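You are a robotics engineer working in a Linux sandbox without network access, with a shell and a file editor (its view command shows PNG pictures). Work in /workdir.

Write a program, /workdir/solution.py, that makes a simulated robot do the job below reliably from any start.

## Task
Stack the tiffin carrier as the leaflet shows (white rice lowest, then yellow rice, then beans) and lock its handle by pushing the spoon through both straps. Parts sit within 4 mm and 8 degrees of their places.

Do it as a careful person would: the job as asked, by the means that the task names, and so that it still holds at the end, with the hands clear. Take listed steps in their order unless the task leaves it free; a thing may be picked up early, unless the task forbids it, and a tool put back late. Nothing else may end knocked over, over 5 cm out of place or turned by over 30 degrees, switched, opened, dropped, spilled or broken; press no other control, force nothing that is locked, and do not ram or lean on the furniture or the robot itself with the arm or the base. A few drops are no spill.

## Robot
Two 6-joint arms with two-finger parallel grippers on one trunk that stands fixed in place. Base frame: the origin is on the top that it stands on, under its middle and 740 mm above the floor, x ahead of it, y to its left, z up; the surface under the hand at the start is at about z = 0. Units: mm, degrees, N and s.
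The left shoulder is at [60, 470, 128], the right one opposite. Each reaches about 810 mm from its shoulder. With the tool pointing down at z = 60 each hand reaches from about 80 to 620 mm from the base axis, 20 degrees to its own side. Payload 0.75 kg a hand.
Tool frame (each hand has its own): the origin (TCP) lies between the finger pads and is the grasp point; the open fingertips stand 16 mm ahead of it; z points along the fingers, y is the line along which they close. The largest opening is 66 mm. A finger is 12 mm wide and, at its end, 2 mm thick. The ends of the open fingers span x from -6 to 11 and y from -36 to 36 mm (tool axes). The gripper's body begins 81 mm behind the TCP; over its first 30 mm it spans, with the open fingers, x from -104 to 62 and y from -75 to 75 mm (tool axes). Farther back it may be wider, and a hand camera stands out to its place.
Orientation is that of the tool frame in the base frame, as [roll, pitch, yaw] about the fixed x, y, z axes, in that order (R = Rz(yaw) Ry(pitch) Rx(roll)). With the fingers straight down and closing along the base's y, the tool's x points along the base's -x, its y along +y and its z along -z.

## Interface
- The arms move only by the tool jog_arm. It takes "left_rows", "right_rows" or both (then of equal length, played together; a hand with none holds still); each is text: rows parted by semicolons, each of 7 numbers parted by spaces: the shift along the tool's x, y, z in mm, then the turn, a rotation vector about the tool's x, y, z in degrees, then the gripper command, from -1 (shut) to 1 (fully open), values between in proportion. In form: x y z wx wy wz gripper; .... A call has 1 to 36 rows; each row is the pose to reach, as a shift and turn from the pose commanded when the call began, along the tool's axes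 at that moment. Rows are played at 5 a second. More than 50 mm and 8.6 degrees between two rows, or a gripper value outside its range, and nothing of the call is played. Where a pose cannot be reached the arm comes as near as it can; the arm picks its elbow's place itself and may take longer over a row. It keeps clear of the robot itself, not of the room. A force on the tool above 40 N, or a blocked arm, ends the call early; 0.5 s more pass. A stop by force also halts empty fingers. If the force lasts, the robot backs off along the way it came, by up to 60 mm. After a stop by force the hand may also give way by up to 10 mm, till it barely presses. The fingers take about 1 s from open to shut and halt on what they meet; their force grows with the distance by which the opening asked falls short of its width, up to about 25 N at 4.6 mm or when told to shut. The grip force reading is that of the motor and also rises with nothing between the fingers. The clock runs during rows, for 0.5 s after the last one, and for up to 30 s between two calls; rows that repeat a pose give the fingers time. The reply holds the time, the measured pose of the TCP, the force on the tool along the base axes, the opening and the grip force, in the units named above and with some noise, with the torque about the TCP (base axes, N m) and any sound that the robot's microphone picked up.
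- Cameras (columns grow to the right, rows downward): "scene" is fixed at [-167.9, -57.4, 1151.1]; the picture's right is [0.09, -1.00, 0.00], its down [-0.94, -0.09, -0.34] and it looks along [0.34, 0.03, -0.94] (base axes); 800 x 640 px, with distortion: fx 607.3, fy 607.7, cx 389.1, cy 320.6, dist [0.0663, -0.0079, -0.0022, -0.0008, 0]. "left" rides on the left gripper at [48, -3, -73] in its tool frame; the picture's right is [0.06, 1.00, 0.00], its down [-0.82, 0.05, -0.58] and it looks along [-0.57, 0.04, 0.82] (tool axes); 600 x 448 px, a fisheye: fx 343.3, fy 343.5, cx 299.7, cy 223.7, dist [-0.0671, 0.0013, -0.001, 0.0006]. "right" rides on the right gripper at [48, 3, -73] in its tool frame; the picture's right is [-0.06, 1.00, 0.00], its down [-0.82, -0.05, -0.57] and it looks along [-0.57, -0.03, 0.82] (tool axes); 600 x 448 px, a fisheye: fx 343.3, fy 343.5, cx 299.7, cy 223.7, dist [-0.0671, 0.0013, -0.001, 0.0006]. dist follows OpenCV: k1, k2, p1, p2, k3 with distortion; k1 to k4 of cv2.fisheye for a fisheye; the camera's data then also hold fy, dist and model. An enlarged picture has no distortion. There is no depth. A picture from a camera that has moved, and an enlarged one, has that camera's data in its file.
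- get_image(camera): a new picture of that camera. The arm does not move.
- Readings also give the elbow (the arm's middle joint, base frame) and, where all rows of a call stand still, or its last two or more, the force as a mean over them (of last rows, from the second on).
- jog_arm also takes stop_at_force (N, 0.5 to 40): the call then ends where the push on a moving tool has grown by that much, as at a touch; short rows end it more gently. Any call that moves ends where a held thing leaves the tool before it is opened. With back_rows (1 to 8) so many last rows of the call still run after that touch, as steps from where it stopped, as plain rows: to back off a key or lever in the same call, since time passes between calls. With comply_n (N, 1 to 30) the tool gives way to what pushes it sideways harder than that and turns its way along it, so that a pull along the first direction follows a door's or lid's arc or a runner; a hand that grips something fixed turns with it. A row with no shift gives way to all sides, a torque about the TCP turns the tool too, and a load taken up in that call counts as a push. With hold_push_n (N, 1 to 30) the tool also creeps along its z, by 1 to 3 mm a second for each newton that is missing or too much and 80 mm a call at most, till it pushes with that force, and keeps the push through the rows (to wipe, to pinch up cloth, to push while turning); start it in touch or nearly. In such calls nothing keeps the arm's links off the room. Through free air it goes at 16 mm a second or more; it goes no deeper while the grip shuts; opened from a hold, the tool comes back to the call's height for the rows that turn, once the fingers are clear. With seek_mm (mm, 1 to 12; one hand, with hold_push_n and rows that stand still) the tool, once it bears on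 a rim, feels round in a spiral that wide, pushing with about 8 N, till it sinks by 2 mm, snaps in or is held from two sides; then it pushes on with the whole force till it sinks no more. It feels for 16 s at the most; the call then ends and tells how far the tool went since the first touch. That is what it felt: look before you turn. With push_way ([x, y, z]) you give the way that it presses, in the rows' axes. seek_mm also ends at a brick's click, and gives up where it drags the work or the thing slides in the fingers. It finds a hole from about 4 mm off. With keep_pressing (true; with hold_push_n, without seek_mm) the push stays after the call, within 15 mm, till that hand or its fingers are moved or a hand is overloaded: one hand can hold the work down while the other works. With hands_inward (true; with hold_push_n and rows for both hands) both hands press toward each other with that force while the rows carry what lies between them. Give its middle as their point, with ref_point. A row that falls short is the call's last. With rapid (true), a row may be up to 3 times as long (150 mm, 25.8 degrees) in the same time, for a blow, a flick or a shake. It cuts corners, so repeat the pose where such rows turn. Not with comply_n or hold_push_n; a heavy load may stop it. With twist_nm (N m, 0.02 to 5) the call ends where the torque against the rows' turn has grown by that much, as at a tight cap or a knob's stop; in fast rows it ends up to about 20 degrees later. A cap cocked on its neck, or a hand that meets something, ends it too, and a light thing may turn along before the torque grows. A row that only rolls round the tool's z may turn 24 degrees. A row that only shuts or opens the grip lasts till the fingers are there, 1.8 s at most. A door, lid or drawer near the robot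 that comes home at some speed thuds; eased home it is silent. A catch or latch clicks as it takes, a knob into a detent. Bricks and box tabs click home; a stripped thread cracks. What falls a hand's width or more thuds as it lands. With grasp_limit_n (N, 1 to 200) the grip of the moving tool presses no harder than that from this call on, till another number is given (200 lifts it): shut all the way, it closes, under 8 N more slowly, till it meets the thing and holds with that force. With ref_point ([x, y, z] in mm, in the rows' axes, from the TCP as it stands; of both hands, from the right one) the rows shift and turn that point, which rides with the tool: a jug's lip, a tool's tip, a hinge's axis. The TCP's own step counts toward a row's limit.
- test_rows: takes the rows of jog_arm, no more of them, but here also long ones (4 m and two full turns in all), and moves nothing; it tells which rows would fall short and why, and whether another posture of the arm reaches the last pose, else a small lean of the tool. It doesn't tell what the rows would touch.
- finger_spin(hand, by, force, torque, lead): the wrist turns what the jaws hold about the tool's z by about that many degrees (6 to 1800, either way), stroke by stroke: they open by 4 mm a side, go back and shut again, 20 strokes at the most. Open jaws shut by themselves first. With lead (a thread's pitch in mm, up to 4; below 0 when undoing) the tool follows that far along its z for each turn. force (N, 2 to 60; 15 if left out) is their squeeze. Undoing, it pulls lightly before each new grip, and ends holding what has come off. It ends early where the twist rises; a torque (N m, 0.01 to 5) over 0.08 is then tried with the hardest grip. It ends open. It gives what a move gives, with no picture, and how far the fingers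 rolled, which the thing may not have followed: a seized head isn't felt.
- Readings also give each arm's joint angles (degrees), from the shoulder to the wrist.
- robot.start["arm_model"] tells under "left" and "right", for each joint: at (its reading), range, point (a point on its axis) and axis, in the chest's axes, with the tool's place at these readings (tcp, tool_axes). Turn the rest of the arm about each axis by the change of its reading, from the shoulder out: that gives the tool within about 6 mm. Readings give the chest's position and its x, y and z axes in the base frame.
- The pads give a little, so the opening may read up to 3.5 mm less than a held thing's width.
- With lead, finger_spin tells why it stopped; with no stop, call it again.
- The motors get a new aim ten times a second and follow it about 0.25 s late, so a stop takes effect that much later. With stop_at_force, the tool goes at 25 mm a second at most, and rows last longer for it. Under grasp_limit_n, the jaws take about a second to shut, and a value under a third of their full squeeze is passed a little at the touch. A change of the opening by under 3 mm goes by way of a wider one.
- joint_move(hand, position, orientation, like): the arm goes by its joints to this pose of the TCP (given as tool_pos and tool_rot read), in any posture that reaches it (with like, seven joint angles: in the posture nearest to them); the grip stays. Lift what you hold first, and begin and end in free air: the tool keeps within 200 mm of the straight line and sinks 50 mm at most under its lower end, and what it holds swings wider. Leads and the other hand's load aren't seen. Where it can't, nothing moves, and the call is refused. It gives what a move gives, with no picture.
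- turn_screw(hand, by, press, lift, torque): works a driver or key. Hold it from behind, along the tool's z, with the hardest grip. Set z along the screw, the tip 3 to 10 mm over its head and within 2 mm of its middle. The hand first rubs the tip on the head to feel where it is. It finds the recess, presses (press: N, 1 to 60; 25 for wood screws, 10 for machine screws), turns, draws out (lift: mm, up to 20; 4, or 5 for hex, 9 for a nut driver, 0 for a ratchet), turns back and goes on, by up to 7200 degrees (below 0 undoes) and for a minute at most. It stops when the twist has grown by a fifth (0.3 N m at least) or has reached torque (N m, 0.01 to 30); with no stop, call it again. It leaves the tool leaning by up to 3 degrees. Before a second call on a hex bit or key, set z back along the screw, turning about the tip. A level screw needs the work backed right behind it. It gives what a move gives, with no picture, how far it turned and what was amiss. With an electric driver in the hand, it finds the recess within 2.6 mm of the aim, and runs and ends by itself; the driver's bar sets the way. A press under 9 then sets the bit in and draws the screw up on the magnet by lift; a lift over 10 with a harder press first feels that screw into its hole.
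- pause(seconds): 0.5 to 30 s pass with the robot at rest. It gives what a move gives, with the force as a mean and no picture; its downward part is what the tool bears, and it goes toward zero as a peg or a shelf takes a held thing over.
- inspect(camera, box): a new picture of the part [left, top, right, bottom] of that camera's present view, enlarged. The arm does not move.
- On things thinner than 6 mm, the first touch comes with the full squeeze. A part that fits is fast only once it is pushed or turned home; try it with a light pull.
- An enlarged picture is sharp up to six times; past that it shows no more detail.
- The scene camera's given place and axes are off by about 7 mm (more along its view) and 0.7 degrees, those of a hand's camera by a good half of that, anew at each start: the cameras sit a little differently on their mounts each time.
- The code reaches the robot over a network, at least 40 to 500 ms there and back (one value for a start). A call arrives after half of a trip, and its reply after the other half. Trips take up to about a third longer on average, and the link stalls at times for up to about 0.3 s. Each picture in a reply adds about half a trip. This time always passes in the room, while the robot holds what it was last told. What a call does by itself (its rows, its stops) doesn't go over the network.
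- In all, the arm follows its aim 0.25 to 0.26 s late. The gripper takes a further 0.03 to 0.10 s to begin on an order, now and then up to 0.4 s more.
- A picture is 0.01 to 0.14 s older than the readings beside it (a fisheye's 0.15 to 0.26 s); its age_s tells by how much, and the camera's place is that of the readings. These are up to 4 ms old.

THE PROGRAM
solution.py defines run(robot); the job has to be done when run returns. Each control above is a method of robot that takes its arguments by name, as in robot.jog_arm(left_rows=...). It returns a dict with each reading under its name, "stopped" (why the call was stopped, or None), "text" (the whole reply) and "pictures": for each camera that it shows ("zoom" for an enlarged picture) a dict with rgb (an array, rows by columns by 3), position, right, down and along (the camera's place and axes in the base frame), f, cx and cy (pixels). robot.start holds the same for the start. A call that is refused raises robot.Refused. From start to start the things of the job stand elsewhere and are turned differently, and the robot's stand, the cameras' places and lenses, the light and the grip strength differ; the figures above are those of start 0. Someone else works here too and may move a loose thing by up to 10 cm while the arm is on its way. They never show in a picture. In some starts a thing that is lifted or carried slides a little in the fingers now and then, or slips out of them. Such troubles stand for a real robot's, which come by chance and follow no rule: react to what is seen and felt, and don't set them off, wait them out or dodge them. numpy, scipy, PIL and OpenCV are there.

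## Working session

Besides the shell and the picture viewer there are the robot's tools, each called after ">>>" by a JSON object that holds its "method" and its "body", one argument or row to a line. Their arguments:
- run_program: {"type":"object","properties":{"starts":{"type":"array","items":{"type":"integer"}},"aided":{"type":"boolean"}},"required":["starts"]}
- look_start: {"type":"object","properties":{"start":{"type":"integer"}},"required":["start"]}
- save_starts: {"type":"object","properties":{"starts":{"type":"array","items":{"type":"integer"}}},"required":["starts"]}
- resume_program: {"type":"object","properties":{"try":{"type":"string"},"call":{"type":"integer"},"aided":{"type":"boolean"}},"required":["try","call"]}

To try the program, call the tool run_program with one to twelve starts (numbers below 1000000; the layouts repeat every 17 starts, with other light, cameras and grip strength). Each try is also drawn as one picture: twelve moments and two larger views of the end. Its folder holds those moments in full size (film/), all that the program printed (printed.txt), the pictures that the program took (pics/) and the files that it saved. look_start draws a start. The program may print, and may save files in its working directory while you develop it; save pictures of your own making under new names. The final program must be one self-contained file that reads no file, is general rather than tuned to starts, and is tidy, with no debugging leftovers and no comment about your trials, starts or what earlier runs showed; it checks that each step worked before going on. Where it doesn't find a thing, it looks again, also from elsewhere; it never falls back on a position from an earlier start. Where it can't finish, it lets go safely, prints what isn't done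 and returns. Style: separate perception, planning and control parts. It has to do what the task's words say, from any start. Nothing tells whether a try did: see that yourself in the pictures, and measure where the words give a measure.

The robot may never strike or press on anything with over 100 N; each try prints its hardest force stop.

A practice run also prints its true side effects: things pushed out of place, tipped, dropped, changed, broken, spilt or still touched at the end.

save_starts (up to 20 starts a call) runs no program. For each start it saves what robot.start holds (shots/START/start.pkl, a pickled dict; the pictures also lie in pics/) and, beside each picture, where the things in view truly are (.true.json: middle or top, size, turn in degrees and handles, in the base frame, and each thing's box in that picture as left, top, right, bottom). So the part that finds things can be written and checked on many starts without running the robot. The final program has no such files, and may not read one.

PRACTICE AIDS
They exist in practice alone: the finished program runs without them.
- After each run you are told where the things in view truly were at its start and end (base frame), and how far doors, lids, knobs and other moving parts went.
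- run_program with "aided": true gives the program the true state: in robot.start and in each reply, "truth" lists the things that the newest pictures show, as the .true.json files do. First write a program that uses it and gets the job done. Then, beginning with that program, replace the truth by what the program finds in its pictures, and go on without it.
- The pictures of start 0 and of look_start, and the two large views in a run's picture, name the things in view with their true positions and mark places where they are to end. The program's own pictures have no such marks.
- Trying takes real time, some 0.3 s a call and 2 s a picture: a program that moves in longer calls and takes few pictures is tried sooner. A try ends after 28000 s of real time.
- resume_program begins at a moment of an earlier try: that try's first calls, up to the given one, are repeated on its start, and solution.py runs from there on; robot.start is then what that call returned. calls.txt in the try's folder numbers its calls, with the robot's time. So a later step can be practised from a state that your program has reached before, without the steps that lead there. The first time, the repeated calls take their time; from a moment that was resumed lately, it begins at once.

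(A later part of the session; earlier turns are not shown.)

```bash
cd /workdir && cat src/30_fit.py src/40_room.py
```

```text
# ----------------------------------------------------------------------------
# Perception: pictures and edge fitting
# ----------------------------------------------------------------------------

class Picture:
    """One camera picture with its lens model."""

    def __init__(self, data):
        self.rgb = np.ascontiguousarray(data["rgb"])
        self.size = np.array(self.rgb.shape[1::-1])
        self.focal = np.array([data["f"], data.get("fy", data["f"])], float)
        self.centre = np.array([data["cx"], data["cy"]], float)
        self.fisheye = data.get("model") == "fisheye"
        self.dist = np.array(data.get("dist", [0, 0]), float)
        axes = np.array([data["right"], data["down"], data["along"]], float).T
        self.given_pose = pose(Rotation.from_matrix(axes).as_matrix(), data["position"])
        self._slopes = None

    def project(self, points):
        """Pixels of points in the camera's frame."""
        radial = np.hypot(points[..., 0], points[..., 1]) + 1e-9
        if self.fisheye:
            angle = np.arctan2(radial, points[..., 2])
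            reach = angle * (1 + sum(k * angle ** (2 * i + 2) for i, k in enumerate(self.dist)))
        else:
            reach = np.minimum(radial / np.maximum(points[..., 2], 1e-3), 3.0)
            reach = reach * (1 + self.dist[0] * reach ** 2 + self.dist[1] * reach ** 4)
        return self.centre + self.focal * points[..., :2] * (reach / radial)[..., None]

    def shows(self, pixels, border=3):
        inside = ((pixels > border) & (pixels < self.size - 1 - border)).all(-1)
        if self.fisheye:
            inside &= np.linalg.norm(pixels - self.centre, axis=-1) < 0.54 * self.size[0]
        return inside

    def sample(self, image, pixels):
        pixels = pixels.astype(np.float32)
        return cv2.remap(image, pixels[..., 0], pixels[..., 1], cv2.INTER_LINEAR, borderMode=cv2.BORDER_REPLICATE)

    def slopes(self):
        """Gradients of brightness and of two colour contrasts."""
        if self._slopes is None:
            r, g, b = np.log(self.rgb.astype(np.float32) + 20).transpose(2, 0, 1)
            layers = cv2.GaussianBlur(np.dstack([(r + g + b) / 3, b - r, g - (r + b) / 2]), (0, 0), 0.8)
            self._slopes = [cv2.Sobel(layers, -1, dx, 1 - dx, scale=1 / 8) for dx in (1, 0)]
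        return self._slopes


class EdgeSearch:
    """The picture's edges found across each visible edge point of a posed shape.

    Offsets are in mm at the thing, and `rates` tells how a step of the shape
    (in its own frame) moves each point across its edge.
    """

    KEPT = 7

    def __init__(self, picture, shape, T, blockers, spread, least=1.5):
        eye = inverse(T)[:3, 3]
        points, tangents = shape.edges(eye)
        seen = apply(T, points)
        keep = picture.shows(picture.project(seen))
        keep[keep] = ~shape.hides(eye, points[keep], -0.15)
        for other, other_T, margin in blockers:
            back = inverse(other_T)
            keep[keep] = ~other.hides(back[:3, 3], apply(back, seen[keep]), margin)
        keep &= np.abs((unit(points - eye) * tangents).sum(1)) < 0.96
        self.points, tangents, seen = points[keep], tangents[keep], seen[keep]
        self.count = len(seen)
        if self.count < 12:
            self.count = 0
            return
        self.pixels = picture.project(seen)
        by_axis = np.stack([picture.project(seen + 0.1 * axis) - self.pixels for axis in T[:3, :3].T], 2) * 10
        run = np.einsum("nij,nj->ni", by_axis, tangents)
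        self.normals = unit(run)[:, ::-1] * [1, -1]
        across = np.einsum("ni,nij->nj", self.normals, by_axis)
        self.scale = np.linalg.norm(across, axis=1)
        across = unit(across)
        self.rates = np.c_[across, np.cross(self.points, across) * np.radians(1)]
        self.doubt = np.sqrt(np.einsum("ni,ij,nj->n", self.rates, spread, self.rates))
        self._find_edges(picture, run, np.clip(3 * self.doubt, least, 45) + 2 / self.scale)

    def _find_edges(self, picture, run, reach):
        half = int(min((reach * self.scale).max(), 160)) + 2
        steps = np.arange(-half, half + 1)
        line = self.pixels[:, None] + steps[None, :, None] * self.normals[:, None]
        nx, ny = self.normals.T[:, :, None, None]
        stride = unit(run) * np.clip(0.5 * np.linalg.norm(run, axis=1), 1.0, 4.0)[:, None]
        across, power = 0, 0
        for k in (-1, 0, 1):
            gx, gy = (picture.sample(s, line + k * stride[:, None]) for s in picture.slopes())
            across = across + (gx * nx + gy * ny) / 3
            power = power + (gx ** 2 + gy ** 2).sum(2) / 3
        strength = np.linalg.norm(across, axis=2)
        weight = (strength ** 2 / (power + 1e-9)) ** 3 * strength ** 2 / (strength ** 2 + 0.012 ** 2)
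        weight *= 0.75 + 0.25 * strength / (strength + 0.05)
        before, here, after = strength[:, :-2], strength[:, 1:-1], strength[:, 2:]
        offsets = (steps[1:-1] + 0.5 * (before - after) / np.minimum(before - 2 * here + after, -1e-9))
        offsets /= self.scale[:, None]
        peak = (here > before) & (here >= after) & picture.shows(line[:, 1:-1], 2) & (np.abs(offsets) < reach[:, None])
        weight = np.where(peak, weight[:, 1:-1], 0)
        best = np.argsort(-weight, axis=1)[:, :self.KEPT]
        self.weights = np.take_along_axis(weight, best, 1)
        self.offsets = np.where(self.weights > 0, np.take_along_axis(offsets, best, 1), 1e3)
        self.reach = reach

    def _votes(self, moved, blur):
        """Each found edge's vote for points that have moved so far."""
        return self.weights * np.exp(-0.5 * ((self.offsets - moved[..., None]) / blur[:, None]) ** 2)

    def _blur(self, blur):
        return np.maximum(blur, 0.8 / self.scale)

    def support(self, step, blur=0.35):
        """For each point, from 0 to 1, how well an edge of the picture lies on it."""
        return self._votes(self.rates @ step, self._blur(blur)).max(1)

    def scores(self, steps, blur):
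        """Summed support of many steps at once, less what clutter gives by chance."""
        blur = self._blur(blur)
        grid = np.linspace(-1, 1, int(np.clip(4 * (self.reach / blur).max(), 21, 241)))
        table = self._votes(grid[:, None] * self.reach, blur).max(2)
        table -= 0.7 * table.mean(0)
        table[[0, -1]] = 0
        index = np.clip(((steps @ self.rates.T) / self.reach + 1) * (len(grid) - 1) / 2 + 0.5, 0, len(grid) - 1)
        return table[index.astype(int), np.arange(self.count)].sum(1)

    def equations(self, step, blur):
        """Weighted normal equations that draw the points to their nearest edges."""
        blur = self._blur(blur)
        votes = self._votes(self.rates @ step, blur)
        best = votes.argmax(1)[:, None]
        weight = np.take_along_axis(votes, best, 1)[:, 0] / (8 * blur ** 2)
        target = np.take_along_axis(self.offsets, best, 1)[:, 0]
        return (self.rates.T * weight) @ self.rates, self.rates.T @ (weight * target)


class Fit:
    """The pose of a shape in a camera's frame, from the edges in its pictures.

    `spread` is the covariance of the guess, as a step in the shape's frame.
    `blockers` are (shape, pose in the camera's frame, margin) that may hide it.
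    """

    def __init__(self, pictures, shape, guess, spread, blockers=()):
        self.T, self.quality, self.count = guess, 0.0, 0
        self.information = np.zeros((6, 6))
        self.searches = []
        spread = spread + np.diag([1e-4] * 6)
        stiffness = np.linalg.inv(spread)
        window = spread
        for stage in range(4):
            searches = [EdgeSearch(p, shape, self.T, blockers, window) for p in pictures]
            searches = [s for s in searches if s.count]
            if not searches:
                return
            home = to_step(inverse(self.T) @ guess)
            if stage < 2:
                starts, blur = self._hunt(searches, window, home, stiffness)
            else:
                starts, blur = [np.zeros(6)], 0.6
            settled = [self._settle(searches, start, blur, home, stiffness) for start in starts]
            _, step, self.information, pull = max(settled, key=lambda s: s[0])
            self.T = self.T @ from_step(step)
            window = np.linalg.inv(stiffness + self.information / (250 if stage == 0 else 10))
        self.searches = searches
        self.pull = pull - self.information @ step
        self.points = np.concatenate([s.points for s in searches])
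        self.support = np.concatenate([s.support(step) for s in searches])
        self.count, self.quality = len(self.support), float(self.support.mean())

    @staticmethod
    def _hunt(searches, window, home, stiffness):
        """Random search, from coarse to fine, for the few most promising steps."""
        random = np.random.default_rng(0)
        root = np.linalg.cholesky(window)
        doubt = np.sqrt(np.mean(np.concatenate([s.doubt for s in searches]) ** 2))
        steps = random.normal(size=(2500, 6)) @ root.T
        steps[0] = 0
        rates = np.concatenate([s.rates for s in searches])
        blur = max(doubt / 4, 0.4)
        for _ in range(4):
            score = sum(s.scores(steps, blur) for s in searches)
            score -= np.einsum("ni,ij,nj->n", steps - home, stiffness, steps - home)
            best = steps[np.argsort(-score)[:60]]
            jitter = np.linalg.inv(np.linalg.inv(window) * 4 + rates.T @ rates / len(rates) / (0.6 * blur) ** 2)
            steps = np.r_[best, np.repeat(best, 20, 0) + random.normal(size=(1200, 6)) @ np.linalg.cholesky(jitter).T]
            blur = max(blur * 0.65, 0.4)
        starts = []
        for step in best:
            if len(starts) < 8 and all(np.abs(rates @ (step - other)).mean() > 0.7 * blur for other in starts):
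                starts.append(step)
        return starts, blur * 1.3

    @staticmethod
    def _settle(searches, step, blur, home, stiffness):
        for blur in np.r_[np.geomspace(blur, 0.3, 8), [0.3] * 3]:
            information, pull = map(sum, zip(*(s.equations(step, blur) for s in searches)))
            step = np.linalg.solve(information + stiffness, pull + stiffness @ home)
        score = sum(s.support(step).sum() for s in searches) - (step - home) @ stiffness @ (step - home)
        return score, step, information, pull


# ----------------------------------------------------------------------------
# Perception: the state of the room
# ----------------------------------------------------------------------------

def variance(*sigmas):
    return np.diag(np.square(np.ravel(sigmas)))


def about(T, spread):
    """A covariance of steps in frame T, as one of steps in T's parent."""
    return carry_step(T) @ spread @ carry_step(T).T


def read_pose(reply, hand):
    rotation = Rotation.from_euler("xyz", reply[hand + "_tool_rot"], degrees=True)
    return pose(rotation.as_matrix(), reply[hand + "_tool_pos"])


class Room:
    """Kalman filter over the poses of the things and the errors of the arms.

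    Each arm's true joints differ from their readings by a fixed offset and a
    play that changes with posture, and its camera sits off its given mount.
    A thing's pose is kept in the base frame, or in what carries it: a hand or the frame.
    """

    OFFSET = variance(1.2, 1.2, 1.2, 2.0, 2.0, 4.0)
    PLAY = variance(0.4, 0.4, 0.4, 0.6, 0.6, 0.8)
    MOUNT = variance(4.0, 4.0, 4.0, 0.5, 0.5, 0.5)
    FIT_FLOOR = variance(0.25, 0.25, 0.25, 0.2, 0.2, 0.2)

    def __init__(self, start):
        keys = [(hand, kind) for hand in HANDS for kind in ("offset", "play", "mount")] + list(SHAPES)
        self.slot = {key: slice(6 * i, 6 * i + 6) for i, key in enumerate(keys)}
        self.cov = np.zeros((6 * len(keys),) * 2)
        self.poses, self.holder = {}, {}
        self.q, self.offset, self.play, self.mount, self.given_mount, self.opening = {}, {}, {}, {}, {}, {}
        for hand in HANDS:
            tool = read_pose(start, hand)
            self.q[hand], self.offset[hand], self.play[hand] = joints(hand, tool), np.zeros(6), np.zeros(6)
            self.mount[hand] = self.given_mount[hand] = inverse(tool) @ Picture(start["pictures"][hand]).given_pose
            self.opening[hand] = start[hand + "_grip_width"]
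            for kind, spread in (("offset", self.OFFSET), ("play", self.PLAY), ("mount", self.MOUNT)):
                self.loosen((hand, kind), spread)

    def loosen(self, key, spread):
        self.cov[self.slot[key], self.slot[key]] += spread

    def read(self, hand, tool):
        """Take a new reading of a tool's pose."""
        q = joints(hand, tool)
        moved, self.q[hand] = np.abs(q - self.q[hand]), q
        keep, slot = np.exp(-norm(moved) / 80), self.slot[hand, "play"]
        self.play[hand] = self.play[hand] * keep
        self.cov[slot] *= keep
        self.cov[:, slot] *= keep
        self.loosen((hand, "play"), self.PLAY * (1 - keep ** 2) + variance(np.minimum(moved, 0.3) / 2))

    def read_reply(self, reply):
        for hand in HANDS:
            self.read(hand, read_pose(reply, hand))
            self.opening[hand] = max(reply[hand + "_grip_width"], 0)

    def joints(self, hand):
        return self.q[hand] + self.offset[hand] + self.play[hand]

    def tool(self, hand):
        return tool_pose(hand, self.joints(hand))

    def camera(self, hand):
        return self.tool(hand) @ self.mount[hand]

    def pose(self, name):
        if name in HANDS:
            return self.tool(name)
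        return self.pose(self.holder[name]) @ self.poses[name] if name in self.holder else self.poses[name]

    def body(self, name):
        """Shape and pose of a thing, or of the fingers of a hand."""
        return (finger_shape(round(self.opening[name])) if name in HANDS else SHAPES[name]), self.pose(name)

    def skin(self, name):
        return apply(self.pose(name), SHAPES[name].skin)

    def stack(self):
        """The parts that ride in the frame, the lowest first."""
        return [part.name for part in PARTS if self.holder.get(part.name) == "frame"]

    def things(self, but=()):
        return [self.body(name) for name in self.poses if name not in but] + [(STAND, np.eye(4))]

    def arm(self, hand):
        return arm_bodies(hand, self.joints(hand), self.opening[hand])

    def _rates(self, name):
        """How the state's errors move a thing or a hand, as a step in the base frame."""
        rates = self._rates(self.holder[name]) if name in self.holder else np.zeros((6, len(self.cov)))
        if name in HANDS:
            rates[:, self.slot[name, "offset"]] = joint_steps(name, self.joints(name))
            rates[:, self.slot[name, "play"]] = rates[:, self.slot[name, "offset"]]
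        else:
            rates[:, self.slot[name]] = carry_step(self.pose(name))
        return rates

    def _seen_rates(self, hand, name):
        rates = self._rates(name) - self._rates(hand)
        rates[:, self.slot[hand, "mount"]] -= carry_step(self.camera(hand))
        return carry_step(inverse(self.pose(name))) @ rates

    def spread(self, hand, name):
        """Covariance of a thing's pose as a hand's camera should see it."""
        H = self._seen_rates(hand, name)
        return H @ self.cov @ H.T

    def _blockers(self, hand, name):
        """What may hide a thing from a hand's camera, in that camera's frame."""
        bodies = [(*body, 0.6) for body in self.things(but=(name, "leaflet", "block"))]
        bodies += [(*body, 3.0) for body in self.arm(other(hand))]
        if name != hand:
            bodies.append((*self.body(hand), 1.5))
        back = inverse(self.camera(hand))
        shape, T = self.body(name)
        middle, radius = apply(back @ T, (shape.low + shape.high) / 2), norm(shape.high - shape.low) / 2
        near = []
        for shape, T, margin in bodies:
            centre = apply(back @ T, (shape.low + shape.high) / 2)
            nearest = middle * np.clip(centre @ middle / (middle @ middle), 0, 1)
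            if norm(centre - nearest) < radius + norm(shape.high - shape.low) / 2:
                near.append((shape, back @ T, margin))
        return near

    def fit(self, hand, name, picture, spread):
        """Fit a thing in a hand's picture, within a spread round where it is believed to be."""
        shape, T = self.body(name)
        spread = spread + variance([0.4] * 3 + [0.3] * 3)
        return Fit([picture], shape, inverse(self.camera(hand)) @ T, spread, self._blockers(hand, name))

    def update(self, hand, name, fit):
        """Take in where a hand's camera has seen a thing."""
        soften = np.linalg.inv(np.eye(6) + fit.information @ about(shift(*fit.points.mean(0)), self.FIT_FLOOR))
        information, pull = soften @ fit.information, soften @ fit.pull
        applied = np.zeros(len(self.cov))
        for _ in range(3):
            H = self._seen_rates(hand, name)
            gain = self.cov @ H.T @ np.linalg.inv(np.eye(6) + information @ H @ self.cov @ H.T)
            miss = to_step(inverse(self.pose(name)) @ self.camera(hand) @ fit.T) + H @ applied
            total = gain @ (information @ miss + pull)
            self._correct(total - applied)
            applied = total
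        self.cov -= gain @ information @ H @ self.cov
        self.cov = (self.cov + self.cov.T) / 2

    def _correct(self, change):
        for hand in HANDS:
            self.offset[hand] = self.offset[hand] + change[self.slot[hand, "offset"]]
            self.play[hand] = self.play[hand] + change[self.slot[hand, "play"]]
            self.mount[hand] = self.mount[hand] @ from_step(change[self.slot[hand, "mount"]])
        for name in self.poses:
            self.poses[name] = self.poses[name] @ from_step(change[self.slot[name]])

    def put(self, name, T, spread):
        """Start afresh with a thing that stands at T."""
        self.forget(name)
        self.poses[name] = T
        self.loosen(name, spread)

    def forget(self, name):
        self.poses.pop(name, None)
        self.holder.pop(name, None)
        self.cov[self.slot[name]] = 0
        self.cov[:, self.slot[name]] = 0

    def hand_over(self, name, holder):
        """From now on a thing goes with a hand, with the frame or with nothing."""
        T = self.pose(name)
        F = np.eye(len(self.cov))
        F[self.slot[name]] = carry_step(inverse(T)) @ (self._rates(name) - (self._rates(holder) if holder else 0))
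        self.cov = F @ self.cov @ F.T
        self.holder.pop(name, None)
        self.poses[name] = inverse(self.pose(holder)) @ T if holder else T
        if holder:
            self.holder[name] = holder


class Eyes:
    """Takes pictures with the hand cameras and keeps the room up to date with them."""

    GOOD_FIT = 0.42

    def __init__(self, robot, room):
        self.robot, self.room = robot, room
        self.lens = {hand: Picture(robot.start["pictures"][hand]) for hand in HANDS}

    def _taken(self, hand, data):
        picture = Picture(data)
        self.room.read(hand, picture.given_pose @ inverse(self.room.given_mount[hand]))
        return picture

    def wide(self, hand):
        return self._taken(hand, self.robot.get_image(camera=hand)["pictures"][hand])

    def zoom(self, hand, points, margin):
        """An enlarged picture round the points, or None if they are out of view."""
        lens = self.lens[hand]
        seen = apply(inverse(self.room.camera(hand)), points)
        pixels = lens.project(seen)
        inside = lens.shows(pixels, -40)
        if inside.mean() < 0.2:
            return None
        pad = margin * lens.focal[0] / np.linalg.norm(seen[inside], axis=1).mean()
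        low, high = pixels[inside].min(0) - pad, pixels[inside].max(0) + pad
        middle, half = (low + high) / 2, np.maximum((high - low) / 2, 45)
        low, high = np.clip(middle - half, 0, lens.size - 41), np.clip(middle + half, 40, lens.size - 1)
        box = [int(v) for v in (*low, *high)]
        return self._taken(hand, self.robot.inspect(camera=hand, box=box)["pictures"]["zoom"])

    def measure(self, hand, name, picture, jolts=()):
        """Update a thing from a picture. `jolts` tells how far things may have been knocked since."""
        room = self.room
        fit = room.fit(hand, name, picture, room.spread(hand, name))
        knocked = next((key for key in (name, room.holder.get(name)) if key in jolts), None)
        if knocked and fit.quality < self.GOOD_FIT + 0.25:
            trial = copy.deepcopy(room)
            trial.loosen(knocked, jolts[knocked])
            wider = trial.fit(hand, name, picture, trial.spread(hand, name))
            if wider.quality > max(fit.quality + 0.08, self.GOOD_FIT):
                room.loosen(knocked, jolts[knocked])
                fit = wider
        if fit.quality < self.GOOD_FIT or fit.count < 40:
            return False
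        room.update(hand, name, fit)
        return True

    def look(self, hand, names, focus=None, margin=12.0, jolts=()):
        """Zoom in on the focus points, or on the first thing, and return the things that were seen."""
        picture = self.zoom(hand, self.room.skin(names[0]) if focus is None else focus, margin)
        return [name for name in names if picture and self.measure(hand, name, picture, jolts)]

    def calibrate(self, hand):
        """Find where the camera sits from its view of the open fingertips."""
        picture = self._taken(hand, self.robot.inspect(camera=hand, box=[150, 70, 450, 370])["pictures"]["zoom"])
        return self.measure(hand, hand, picture)
```

```bash
cd /workdir && cat src/50_find.py src/60_plan.py
```

```text
# ----------------------------------------------------------------------------
# Perception: finding things
# ----------------------------------------------------------------------------

TABLE, YELLOW, GREEN, WOOD, PLAIN, UNKNOWN = range(6)
CELL = 5.0
GRID = np.stack(np.meshgrid(np.arange(-100, 800, CELL), np.arange(-720, 721, CELL), indexing="ij"), -1)
ON_TABLE = variance(40, 40, 0.3, 0.15, 0.15, 30)
ON_BLOCK = shift(0, 0, 26)
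LOOP_TURNS = range(0, 180, 12)


class View:
    """A wide picture sorted into colours, which are judged against the table's."""

    def __init__(self, hand, picture, q):
        self.hand, self.picture, self.q = hand, picture, q
        r, g, b = np.log(cv2.GaussianBlur(picture.rgb, (0, 0), 1.2).astype(np.float32) + 12).transpose(2, 0, 1)
        blue, green, light = b - r, g - (r + b) / 2, (r + g + b) / 3
        table = blue > min(0.15, np.percentile(blue, 90))
        blue, light = blue - np.median(blue[table]), light - np.median(light[table])
        self.colours = np.select([(green > 0.15) & (blue < -1.15), green > 0.15, blue < -0.85, blue > -0.22, light > -0.65],
                                 [YELLOW, GREEN, WOOD, TABLE, PLAIN], UNKNOWN)

    def at(self, points):
        """The colours seen at points in the camera's frame."""
        pixels = self.picture.project(points)
        column, row = np.moveaxis(np.clip(pixels + 0.5, 0, self.picture.size - 1).astype(int), -1, 0)
        in_view = self.picture.shows(pixels) & (np.linalg.norm(points, axis=-1) < 800)
        return np.where(in_view, self.colours[row, column], UNKNOWN)

    def layer(self, room, z):
        """The colours seen over the cells of the grid at a height."""
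        camera = tool_pose(self.hand, self.q + room.offset[self.hand]) @ room.mount[self.hand]
        return self.at(apply(inverse(camera), np.dstack([GRID, np.full(GRID.shape[:2], z)])))


class Marks:
    """Groups of points on and round a standing thing, with the colour that each should show.

    `rest` is the thing's pose over the spot that it stands on, `yaws` are the
    turns in which the colours are tried, and `turns` those that only its edges tell.
    """

    def __init__(self, name, groups, yaws=(0,), turns=(0,), rest=np.eye(4)):
        self.name, self.groups, self.yaws, self.turns, self.rest = name, groups, yaws, turns, rest
        self.middle = groups[0][0].mean(0)

    def on_carrier(self, height):
        """The frame, as it looks with this thing uppermost in it."""
        groups = [(points + height * Z, colour) for points, colour in self.groups]
        return Marks("frame", groups, self.yaws, LOOP_TURNS if len(self.yaws) == 1 else (0,))

    def matches(self, room, views, least):
        """The (score, spot) of the places that show these colours. Table in one view is table."""
        pad, (rows, columns) = 60, GRID.shape[:2]
        tallies = {}
        for points, colour in self.groups:
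            for z in set(points[:, 2]):
                layer = np.min([view.layer(room, z) for view in views], 0)
                tally = np.array([layer == colour, layer != UNKNOWN], np.int16)
                tallies[z, colour] = np.pad(tally, ((0, 0), (pad, pad), (pad, pad)))
        scores = np.ones((len(self.yaws), rows, columns), np.float32)
        for score, yaw in zip(scores, self.yaws):
            for points, colour in self.groups:
                cells = (apply(turn(Z, yaw), points)[:, :2] / CELL).round().astype(int) + pad
                hits, known = sum(tallies[z, colour][:, i:i + rows, j:j + columns]
                                  for (i, j), z in zip(cells, points[:, 2]))
                score *= hits / np.maximum(known, 0.8 * len(points))
            score[:] = cv2.GaussianBlur(score, (0, 0), 0.6)
        best = scores.max(0)
        peaks = np.argwhere((best > least) & (best == cv2.dilate(best, np.ones((25, 25)))))
        return [(best[i, j], standing(*GRID[i, j], self.yaws[scores[:, i, j].argmax()])) for i, j in peaks]


def disc_marks(name, colour, inner, outer, z, turns=LOOP_TURNS):
    inside = np.r_[ring(inner, z, 16), ring(inner / 2, z, 8)]
    return Marks(name, [(inside, colour), (ring(outer, z, 24), TABLE)], turns=turns)


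def spoon_marks(rest, *more):
    z = round(rest[2, 3])
    stem = box_corners(np.arange(-85, 60, 12), (0,), (z,))
    bowl = ring(1, 0, 8) * (12, 7, 0) + (SPOON_BOWL, 0, z)
    around = np.r_[box_corners((-90, -78), (-12, 12), (z,)), box_corners((80, 95), (-23, 23), (z,)),
                   box_corners((-110, 110), (0,), (z,))]
    return Marks("spoon", [(np.r_[stem, bowl], PLAIN), (around, TABLE), *more], range(0, 360, 4), rest=rest)


MARKS = [
    disc_marks("frame", PLAIN, 49, 66, 3),
    disc_marks("white rice", PLAIN, 44, 61, 58),
    disc_marks("yellow rice", YELLOW, 32, 64, 48),
    disc_marks("beans", GREEN, 32, 64, 40),
    disc_marks("lid", PLAIN, 45, 61, 6, turns=(0,)),
    Marks("handle", [(box_corners(np.linspace(-60, 60, 9), (-11, 0, 11), (3,)), PLAIN),
                     (np.r_[box_corners(np.linspace(-66, 66, 7), (-25, 25), (3,)),
                            box_corners((-75, 75), (-12, 0, 12), (3,))], TABLE)], range(0, 180, 6)),
    spoon_marks(ON_BLOCK, (box_corners(np.linspace(-30, 45, 6), (-17, 17), (14,)), WOOD)),
    spoon_marks(SPOON.rest, (box_corners(np.linspace(-60, 45, 8), (-14, 14), (5,)), TABLE)),
]
LEAFLET_MARKS = Marks("leaflet", [(box_corners(np.linspace(-202, 202, 9), (-89, -40), (0,)), PLAIN),
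                                  (box_corners(np.linspace(-200, 200, 11), (-106,), (0,)), TABLE),
                                  (box_corners((-221, 221), (-90, -75, -60), (0,)), TABLE)], range(-120, -59, 2))


class Finder:
    """Spots things by their colours in a wide picture and makes sure of them by their edges."""

    LIKELY, SURE, SAME_SIGHT = 0.68, 0.55, 0.11
    SPOTTED = np.diag([1 / 6 ** 2, 1 / 6 ** 2, 0, 0, 0, 1 / 5 ** 2])

    def __init__(self, room, eyes):
        self.room, self.eyes = room, eyes
        self.views = []

    def _marks(self, names):
        stacked = [marks.on_carrier(self.room.poses[marks.name][2, 3]) for marks in MARKS[:-2]
                   if marks.name in self.room.stack()]
        return [marks for marks in (stacked[-1:] or MARKS[:1]) + MARKS[1:] if marks.name in names]

    def _sight(self, hand, marks, spot):
        return unit(apply(inverse(self.room.camera(hand)) @ spot, marks.middle))

    def scan(self, hand, wanted):
        """Look for the wanted things in a hand's present view, and strike out those that are found."""
        room, tried = self.room, []
        view = View(hand, self.eyes.wide(hand), room.q[hand])
        self.views.append(view)
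        while wanted and len(tried) < 8:
            known = self._marks(set(room.poses) - set(room.holder) - wanted)
            taken = tried + [self._sight(hand, marks, room.pose(marks.name) @ inverse(marks.rest)) for marks in known]
            spotted = [(score, self._sight(hand, marks, spot), marks, spot) for marks in self._marks(wanted)
                       for score, spot in marks.matches(room, [view], self.LIKELY)]
            spotted = [s for s in spotted if all(norm(s[1] - sight) > self.SAME_SIGHT for sight in taken)]
            if not spotted:
                break
            tried.append(max(spotted, key=lambda s: s[0])[1])
            guesses = [(marks.name, spot @ turn(Z, a) @ marks.rest) for _, sight, marks, spot in spotted
                       for a in marks.turns if norm(sight - tried[-1]) < self.SAME_SIGHT]
            wanted.discard(self.identify(hand, guesses, ON_TABLE, self.SPOTTED))
        self._take_bearing(hand, set(room.poses) - set(room.holder) - wanted - {"block", "leaflet"})

    def _take_bearing(self, hand, names):
        """Look again at the known thing in plain view whose place is least sure, which trues the arm."""
        room, doubts = self.room, {}
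        for name in sorted(names):
            middle = apply(inverse(room.camera(hand)), room.pose(name)[:3, 3])
            if norm(middle) < 560 and abs(unit(middle)[0]) < (0.2 if middle[1] > -0.2 * middle[2] else 0.45) \
                    and abs(unit(middle)[1]) < 0.45:
                doubts[name] = np.trace(room.spread(hand, name)[:3, :3])
        if doubts and max(doubts.values()) > 5 ** 2:
            self.eyes.look(hand, [max(doubts, key=doubts.get)], margin=40)

    def identify(self, hand, guesses, spread, sighted=0):
        """Tell by the edges which of the (name, pose) is there, if any, and enter it in the room.

        `sighted` is what is known beyond the spread about its pose in this very view, as an inverse covariance.
        """
        picture = self.eyes.zoom(hand, np.concatenate([apply(T, SHAPES[name].skin) for name, T in guesses]), 12)
        best = (self.SURE, None)
        for name, T in guesses if picture else []:
            trial = copy.deepcopy(self.room)
            trial.put(name, T, spread)
            fit = trial.fit(hand, name, picture, np.linalg.inv(np.linalg.inv(trial.spread(hand, name)) + sighted))
            if fit.quality > best[0] and fit.count > 0.3 * len(SHAPES[name].points):
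                best = (fit.quality, name, T, fit)
        if best[1]:
            _, name, T, fit = best
            self.room.put(name, T, spread)
            self.room.update(hand, name, fit)
            if name == "spoon" and np.isclose(T[2, 3], ON_BLOCK[2, 3]):
                self.room.put("block", self.room.pose(name) @ inverse(ON_BLOCK) @ shift(7, 0, 0), 0)
        return best[1]

    def beans_show(self, hand):
        """Whether a hand's camera sees green in the beans' tier."""
        room = self.room
        view = View(hand, self.eyes.wide(hand), room.q[hand])
        points = apply(room.pose("beans"), np.r_[ring(30, 40), ring(15, 40)])
        return (view.at(apply(inverse(room.camera(hand)), points)) == GREEN).mean() > 0.25

    def place_leaflet(self):
        """Enter the leaflet, which is only in the way, where all views so far show it. Tell whether that is sure."""
        score, T = max(LEAFLET_MARKS.matches(self.room, self.views, 0.4), key=lambda match: match[0], default=(0, None))
        if score:
            self.room.put("leaflet", T, 0)
        return score > self.LIKELY
# ----------------------------------------------------------------------------
# Planning: grips, viewpoints and routes
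# ----------------------------------------------------------------------------

APPROACH = 75.0       # from where a hand looks at a part to where it grips it
BACK_OFF = 24.0       # from a part that is let go to where the fingers are clear
LIFT = 35.0
FREE_GAP = 28.0       # kept from everything on a route
CRUISE = 68.0         # kept over the table on a route, since loose things may have been moved
WORK_LIMIT = 690.0    # the table's far side


def room_for(bodies, obstacles):
    """Clearance of the bodies from the obstacles, the table and the far side."""
    least = clearance(bodies, obstacles)
    for shape, T in bodies[1:]:
        skin = apply(T, shape.skin)
        least = min(least, skin[:, 2].min(), WORK_LIMIT + FREE_GAP - skin[:, 0].max())
    return least


def reach_cost(hand, tools):
    margin = min(joint_margin(joints(hand, T)) for T in tools)
    return np.inf if margin < -5 else 2 * max(1 - margin / 22, 0) ** 2 + max(-margin, 0)


def room_cost(hand, tools, part, obstacles):
    """The cost of passing the tool poses with open fingers, and the first of them also with shut ones."""
    least = FAR
    for T, opening in [(T, part.opening) for T in tools] + [(tools[0], part.widths[0])]:
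        least = min(least, room_for(arm_bodies(hand, joints(hand, T), opening), obstacles))
        if least < 2:
            return np.inf
    return 4 * max(1 - (least - 6) / 18, 0) ** 2 + max(6 - least, 0)


class Site:
    """A place where a part is taken or left, in one of its allowed turns.

    `way` lists the part's poses on its way in; the last is where it stands.
    The fingers go no nearer than x = `outer` of that last pose.
    """

    def __init__(self, way, back, cost=0.0, outer=-np.inf):
        self.way, self.back, self.cost, self.outer = way, back, cost, outer
        self.pose = way[-1]

    def tools(self, grip):
        last = self.pose @ shift(max(self.outer - apply(grip, FINGERTIP)[0], 0), 0, 0) @ grip
        return [last] + [T @ grip for T in self.way[-2::-1]] + [last @ shift(0, 0, -self.back)]


def table_sites(part, T):
    return [Site([shift(0, 0, LIFT) @ T @ turn(Z, a), T @ turn(Z, a)], APPROACH) for a in part.turns]


def spoon_site(frame, roll):
    """The spoon may start out rolled, which eases the arm's reach, and comes level as it goes home."""
    home, start = frame @ shift(SPOON_HOME, 0, SPOON.seat + 2), np.array([SPOON_WAIT - SPOON_TIP - SPOON_HOME, 0, 0, roll, 0, 0])
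    return Site([home @ from_step(start * share) for share in np.linspace(1, 0, 6)], BACK_OFF, (roll / 22) ** 2,
                FINGER_STOP - SPOON_HOME)


def carrier_sites(part, frame):
    if part is SPOON:
        return [spoon_site(frame @ turn(Z, a), roll) for a in (0, 180) for roll in range(-16, 17, 8)]
    heights = np.linspace(STRAP_TOP + 18, part.seat, int((STRAP_TOP - part.seat) / 30) + 2)
    return [Site([frame @ turn(Z, a) @ shift(0, 0, z) for z in heights], BACK_OFF) for a in part.turns]


class Transfer:
    """One hand takes a part at one site with a grip and leaves it at another.

    A wide turn of the wrist on the way is awkward when the fingers lean.
    """

    def __init__(self, hand, grip, source, target, cost):
        self.hand, self.grip, self.source, self.target = hand, grip, source, target
        swing = (joints(hand, source.pose @ grip) - joints(hand, target.pose @ grip))[5]
        self.cost = cost + (swing / 200 * (180 - tilt_of(grip)) / 30) ** 2


def alike(A, B):
    return norm(to_step(inverse(A) @ B)) < 20


class GripPlanner:
    """Finds the hand and grip for moving a part, shunning transfers that have failed."""

    def __init__(self, part, obstacles, failed=()):
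        self.part, self.obstacles = part, obstacles
        self.grips = {hand: [(cost + sum(1.5 for t in failed if t.hand == hand and alike(t.grip, grip)), grip)
                             for cost, grip in part.grips] for hand in HANDS}

    def _reachable(self, hand, grips, sites):
        """For each grip, the (cost, site) within the arm's reach."""
        found = [[(site.cost + reach_cost(hand, site.tools(grip)), site) for site in sites] for _, grip in grips]
        return [[option for option in options if option[0] < np.inf] for options in found]

    def _best_site(self, hand, grip, options):
        best = (np.inf, None)
        for cost, site in sorted(options, key=lambda o: o[0]):
            if cost < best[0]:
                cost += room_cost(hand, site.tools(grip), self.part, self.obstacles)
                best = min(best, (cost, site), key=lambda o: o[0])
        return best

    def _ranked(self, hand, grips, site_lists, count):
        """The cheapest few (cost, grip, sites) that serve one site of each list."""
        reachable = zip(grips, *(self._reachable(hand, grips, sites) for sites in site_lists))
        hopes = [(cost + sum(min(o[0] for o in options) for options in ends), cost, grip, ends)
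                 for (cost, grip), *ends in reachable if all(ends)]
        found = []
        for hope, cost, grip, ends in sorted(hopes, key=lambda h: h[0]):
            if len(found) >= count and hope >= found[count - 1][0]:
                break
            sites = []
            for options in ends[::-1]:
                if cost < np.inf:
                    extra, site = self._best_site(hand, grip, options)
                    cost, sites = cost + extra, [site] + sites
            if cost < np.inf:
                found = sorted(found + [(cost, grip, sites)], key=lambda f: f[0])
        return found[:count]

    def site(self, hand, grip, sites):
        """The site that suits a given grip best."""
        for _, _, (site,) in self._ranked(hand, [(0, grip)], [sites], 1):
            return site
        raise Trouble(f"the {hand} hand cannot put the {self.part.name} down as it holds it")

    def direct(self, sources, targets, choices=None):
        """The best single transfer, or None."""
        choices = choices or self.grips
        found = [Transfer(hand, grip, *sites, cost) for hand, grips in choices.items()
                 for cost, grip, sites in self._ranked(hand, grips, [sources, targets], 4)]
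        return min(found, key=lambda t: t.cost, default=None)

    def next_transfer(self, sources, targets):
        """The transfer to make now, and whether it ends at a target rather than on the table."""
        direct = self.direct(sources, targets)
        if direct is None or direct.cost > 4.5:
            relay = self.relay(sources, targets)
            if relay and (direct is None or relay.cost < direct.cost - 2):
                return relay, False
        if direct is None:
            raise Trouble(f"no grip takes the {self.part.name} to the carrier")
        return direct, True

    def relay(self, sources, targets):
        """The best transfer to a free spot from which a second one reaches the target."""
        first, second = ({hand: [(cost, grip) for cost, grip, _ in self._ranked(hand, self.grips[hand], [sites], 8)]
                          for hand in HANDS} for sites in (sources, targets))
        period = 360 // len(self.part.turns)
        spots = []
        for x, y, yaw in itertools.product(range(120, 521, 50), range(-400, 401, 50), range(0, period, 30)):
            T = standing(x, y, yaw) @ self.part.rest
            sites = table_sites(self.part, T)
            hope = sum(min([cost + reach_cost(hand, [site.pose @ grip]) for hand in HANDS
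                            for cost, grip in choices[hand][:3] for site in sites[::len(sites) // 8 + 1]], default=np.inf)
                       for choices in (first, second))
            if hope < np.inf and clearance([(self.part.shape, T)], self.obstacles) > 35:
                spots.append((hope + norm(T[:3, 3] - targets[0].pose[:3, 3]) / 1000, sites))
        found = []
        for _, sites in sorted(spots, key=lambda s: s[0])[:25]:
            onward = self.direct(sites, targets, second)
            there = onward and self.direct(sources, sites, first)
            if there:
                there.cost = (there.cost + onward.cost) / 2
                found.append(there)
        return min(found, key=lambda t: t.cost, default=None)


def looking(eye, target, aim):
    """Tool pose whose camera at `eye` has the target `aim` degrees off the fingers."""
    sight = np.asarray(target, float) - eye
    lean = 90 - np.degrees(np.arcsin(-sight[2] / norm(sight))) - aim
    return pose(grasp(eye, heading(sight), lean)[:3, :3], eye) @ shift(-48, 0, 73)


def viewpoints(hand, target, distances, elevations):
    """Reachable (cost, tool pose, way to the eye) round a target."""
    for distance, elevation, bearing, aim in itertools.product(distances, elevations, range(0, 360, 12), (16, 40)):
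        way = (turn(Z, bearing) @ turn(Y, -elevation))[:3, 0]
        T = looking(target + distance * way, target, aim)
        cost = reach_cost(hand, [T])
        if cost < np.inf:
            yield cost + distance / 150, T, way


def hidden_share(camera, lens, points, bodies):
    hidden = ~lens.shows(lens.project(apply(inverse(camera), points)), 15)
    for shape, T in bodies:
        back = inverse(T)
        hidden |= shape.hides(apply(back, camera[:3, 3]), apply(back, points), 3.0)
    return hidden.mean()


def best_viewpoint(hand, mount, lens, options, points, blockers, obstacles):
    """The cheapest of the (cost, tool pose) that sees the points and keeps clear of the obstacles."""
    best = (np.inf, None)
    for cost, T in sorted(options, key=lambda o: o[0]):
        if cost >= best[0]:
            break
        cost += 8 * hidden_share(T @ mount, lens, points, blockers + [(finger_shape(66), T)])
        if cost < best[0] and room_for(arm_bodies(hand, joints(hand, T), 66), obstacles) > FREE_GAP + 8:
            best = (cost, T)
    if best[1] is None:
        raise Trouble(f"the {hand} hand finds no place to look from")
    return best[1]


def levelled(T):
    """The pose with its z turned upright by the shortest way."""
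    axis = np.cross(T[:3, 2], Z)
    return pose(turn(unit(axis), tilt_of(T))[:3, :3] @ T[:3, :3], T[:3, 3])


class RoutePlanner:
    """Finds a free way for one arm. What it holds, as (shape, pose in the tool), stays level."""

    def __init__(self, hand, opening, obstacles, held=None):
        self.hand, self.opening, self.obstacles, self.held = hand, opening, obstacles, held

    def between(self, a, b, share):
        """Joint angles so far along the leg from a to b."""
        q = a + (b - a) * share
        if self.held is None:
            return q
        load = self.held[1]

        def tilt(q):
            T = tool_pose(self.hand, q) @ load
            return to_step(inverse(levelled(T)) @ T)

        T = levelled(tool_pose(self.hand, q) @ load) @ from_step(tilt(a) * (1 - share) + tilt(b) * share)
        return joints(self.hand, T @ inverse(load))

    def _room(self, q):
        """The tool's place, the arm's clearance and the height of its lowest point."""
        bodies = arm_bodies(self.hand, q, self.opening)
        if self.held:
            bodies.append((self.held[0], bodies[0][1] @ self.held[1]))
        return (bodies[0][1][:3, 3], room_for(bodies, self.obstacles),
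                min(apply(T, shape.skin)[:, 2].min() for shape, T in bodies))

    def _clear(self, q, ends, gap):
        """Whether a posture keeps the gap and the height, or less of them only near the route's ends."""
        place, room, height = self._room(q)
        return (room >= min([gap] + [least - 3 + norm(place - end) / 6 for end, least, _ in ends])
                and height >= min([CRUISE] + [lowest - 6 + norm((place - end)[:2]) / 2 for end, _, lowest in ends]))

    def _free(self, a, b, ends, gap):
        count = int(np.abs((b - a) * JOINT_LEVERS).max() / 22) + 2
        samples = np.array([self.between(a, b, t) for t in np.linspace(0, 1, count + 1)])
        return (min(map(joint_margin, samples)) > min(joint_margin(a), joint_margin(b), 0) - 4
                and np.abs(np.diff(samples, axis=0)).max() < 30
                and all(self._clear(samples[i], ends, gap) for i in np.argsort(np.arange(count + 1) % 4)))

    def _exits(self, q):
        """Stops on the way out of a posture: higher up, nearer to the shoulder and aside."""
        T = tool_pose(self.hand, q)
        inward = (SHOULDERS[self.hand] + HAND_LENGTH * T[:3, 2] - T[:3, 3]) * [1, 1, 0]
        for height, radius, swing in itertools.product((T[2, 3], T[2, 3] + 50, 220, 290, 350), (700, 430, 330, 240),
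                                                       (0, -15, 15)):
            step = max(height - T[2, 3], 0) * Z + max(norm(inward) - radius, 0) * unit(inward)
            yield joints(self.hand, shift(*step) @ T) + (swing, 0, 0, 0, 0, 0)

    def _scattered(self, start, goal, count):
        """Stops at random round the route's ends."""
        for q in np.random.default_rng(0).uniform(np.minimum(start, goal) - 30, np.maximum(start, goal) + 30, (count, 6)):
            if self.held:
                q = joints(self.hand, levelled(tool_pose(self.hand, q) @ self.held[1]) @ inverse(self.held[1]))
            yield q

    def route(self, start, goal):
        """Joint angles of the stops on a short free way from start to goal."""
        ends = [self._room(start), self._room(goal)]
        if self._free(start, goal, ends, FREE_GAP):
            return [goal]
        for gap, count, power in ((FREE_GAP, 0, 1), (FREE_GAP * 0.7, 400, 2)):
            stops = np.unique([*self._exits(start), *self._exits(goal), *self._scattered(start, goal, count)], axis=0)
            stops = np.array([start, goal] + [q for q in stops if joint_margin(q) > 0 and self._clear(q, ends, gap)])
            lengths = np.linalg.norm((stops[:, None] - stops) * JOINT_LEVERS, axis=2) ** power + 200 ** power
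            free = functools.lru_cache(None)(lambda i, j: self._free(stops[i], stops[j], ends, gap))
            for _ in range(60 + count):
                onward, way = dijkstra(lengths, indices=1, return_predecessors=True)[1], [0]
                while onward[way[-1]] >= 0:
                    way.append(onward[way[-1]])
                blocked = next((leg for leg in zip(way, way[1:]) if not free(*leg)), None)
                if blocked is None:
                    break
                lengths[blocked] = lengths[blocked[::-1]] = np.inf
            if way[-1] == 1 and blocked is None:
                return stops[way[1:]]
        raise NoWay(f"the {self.hand} arm finds no free way")
```

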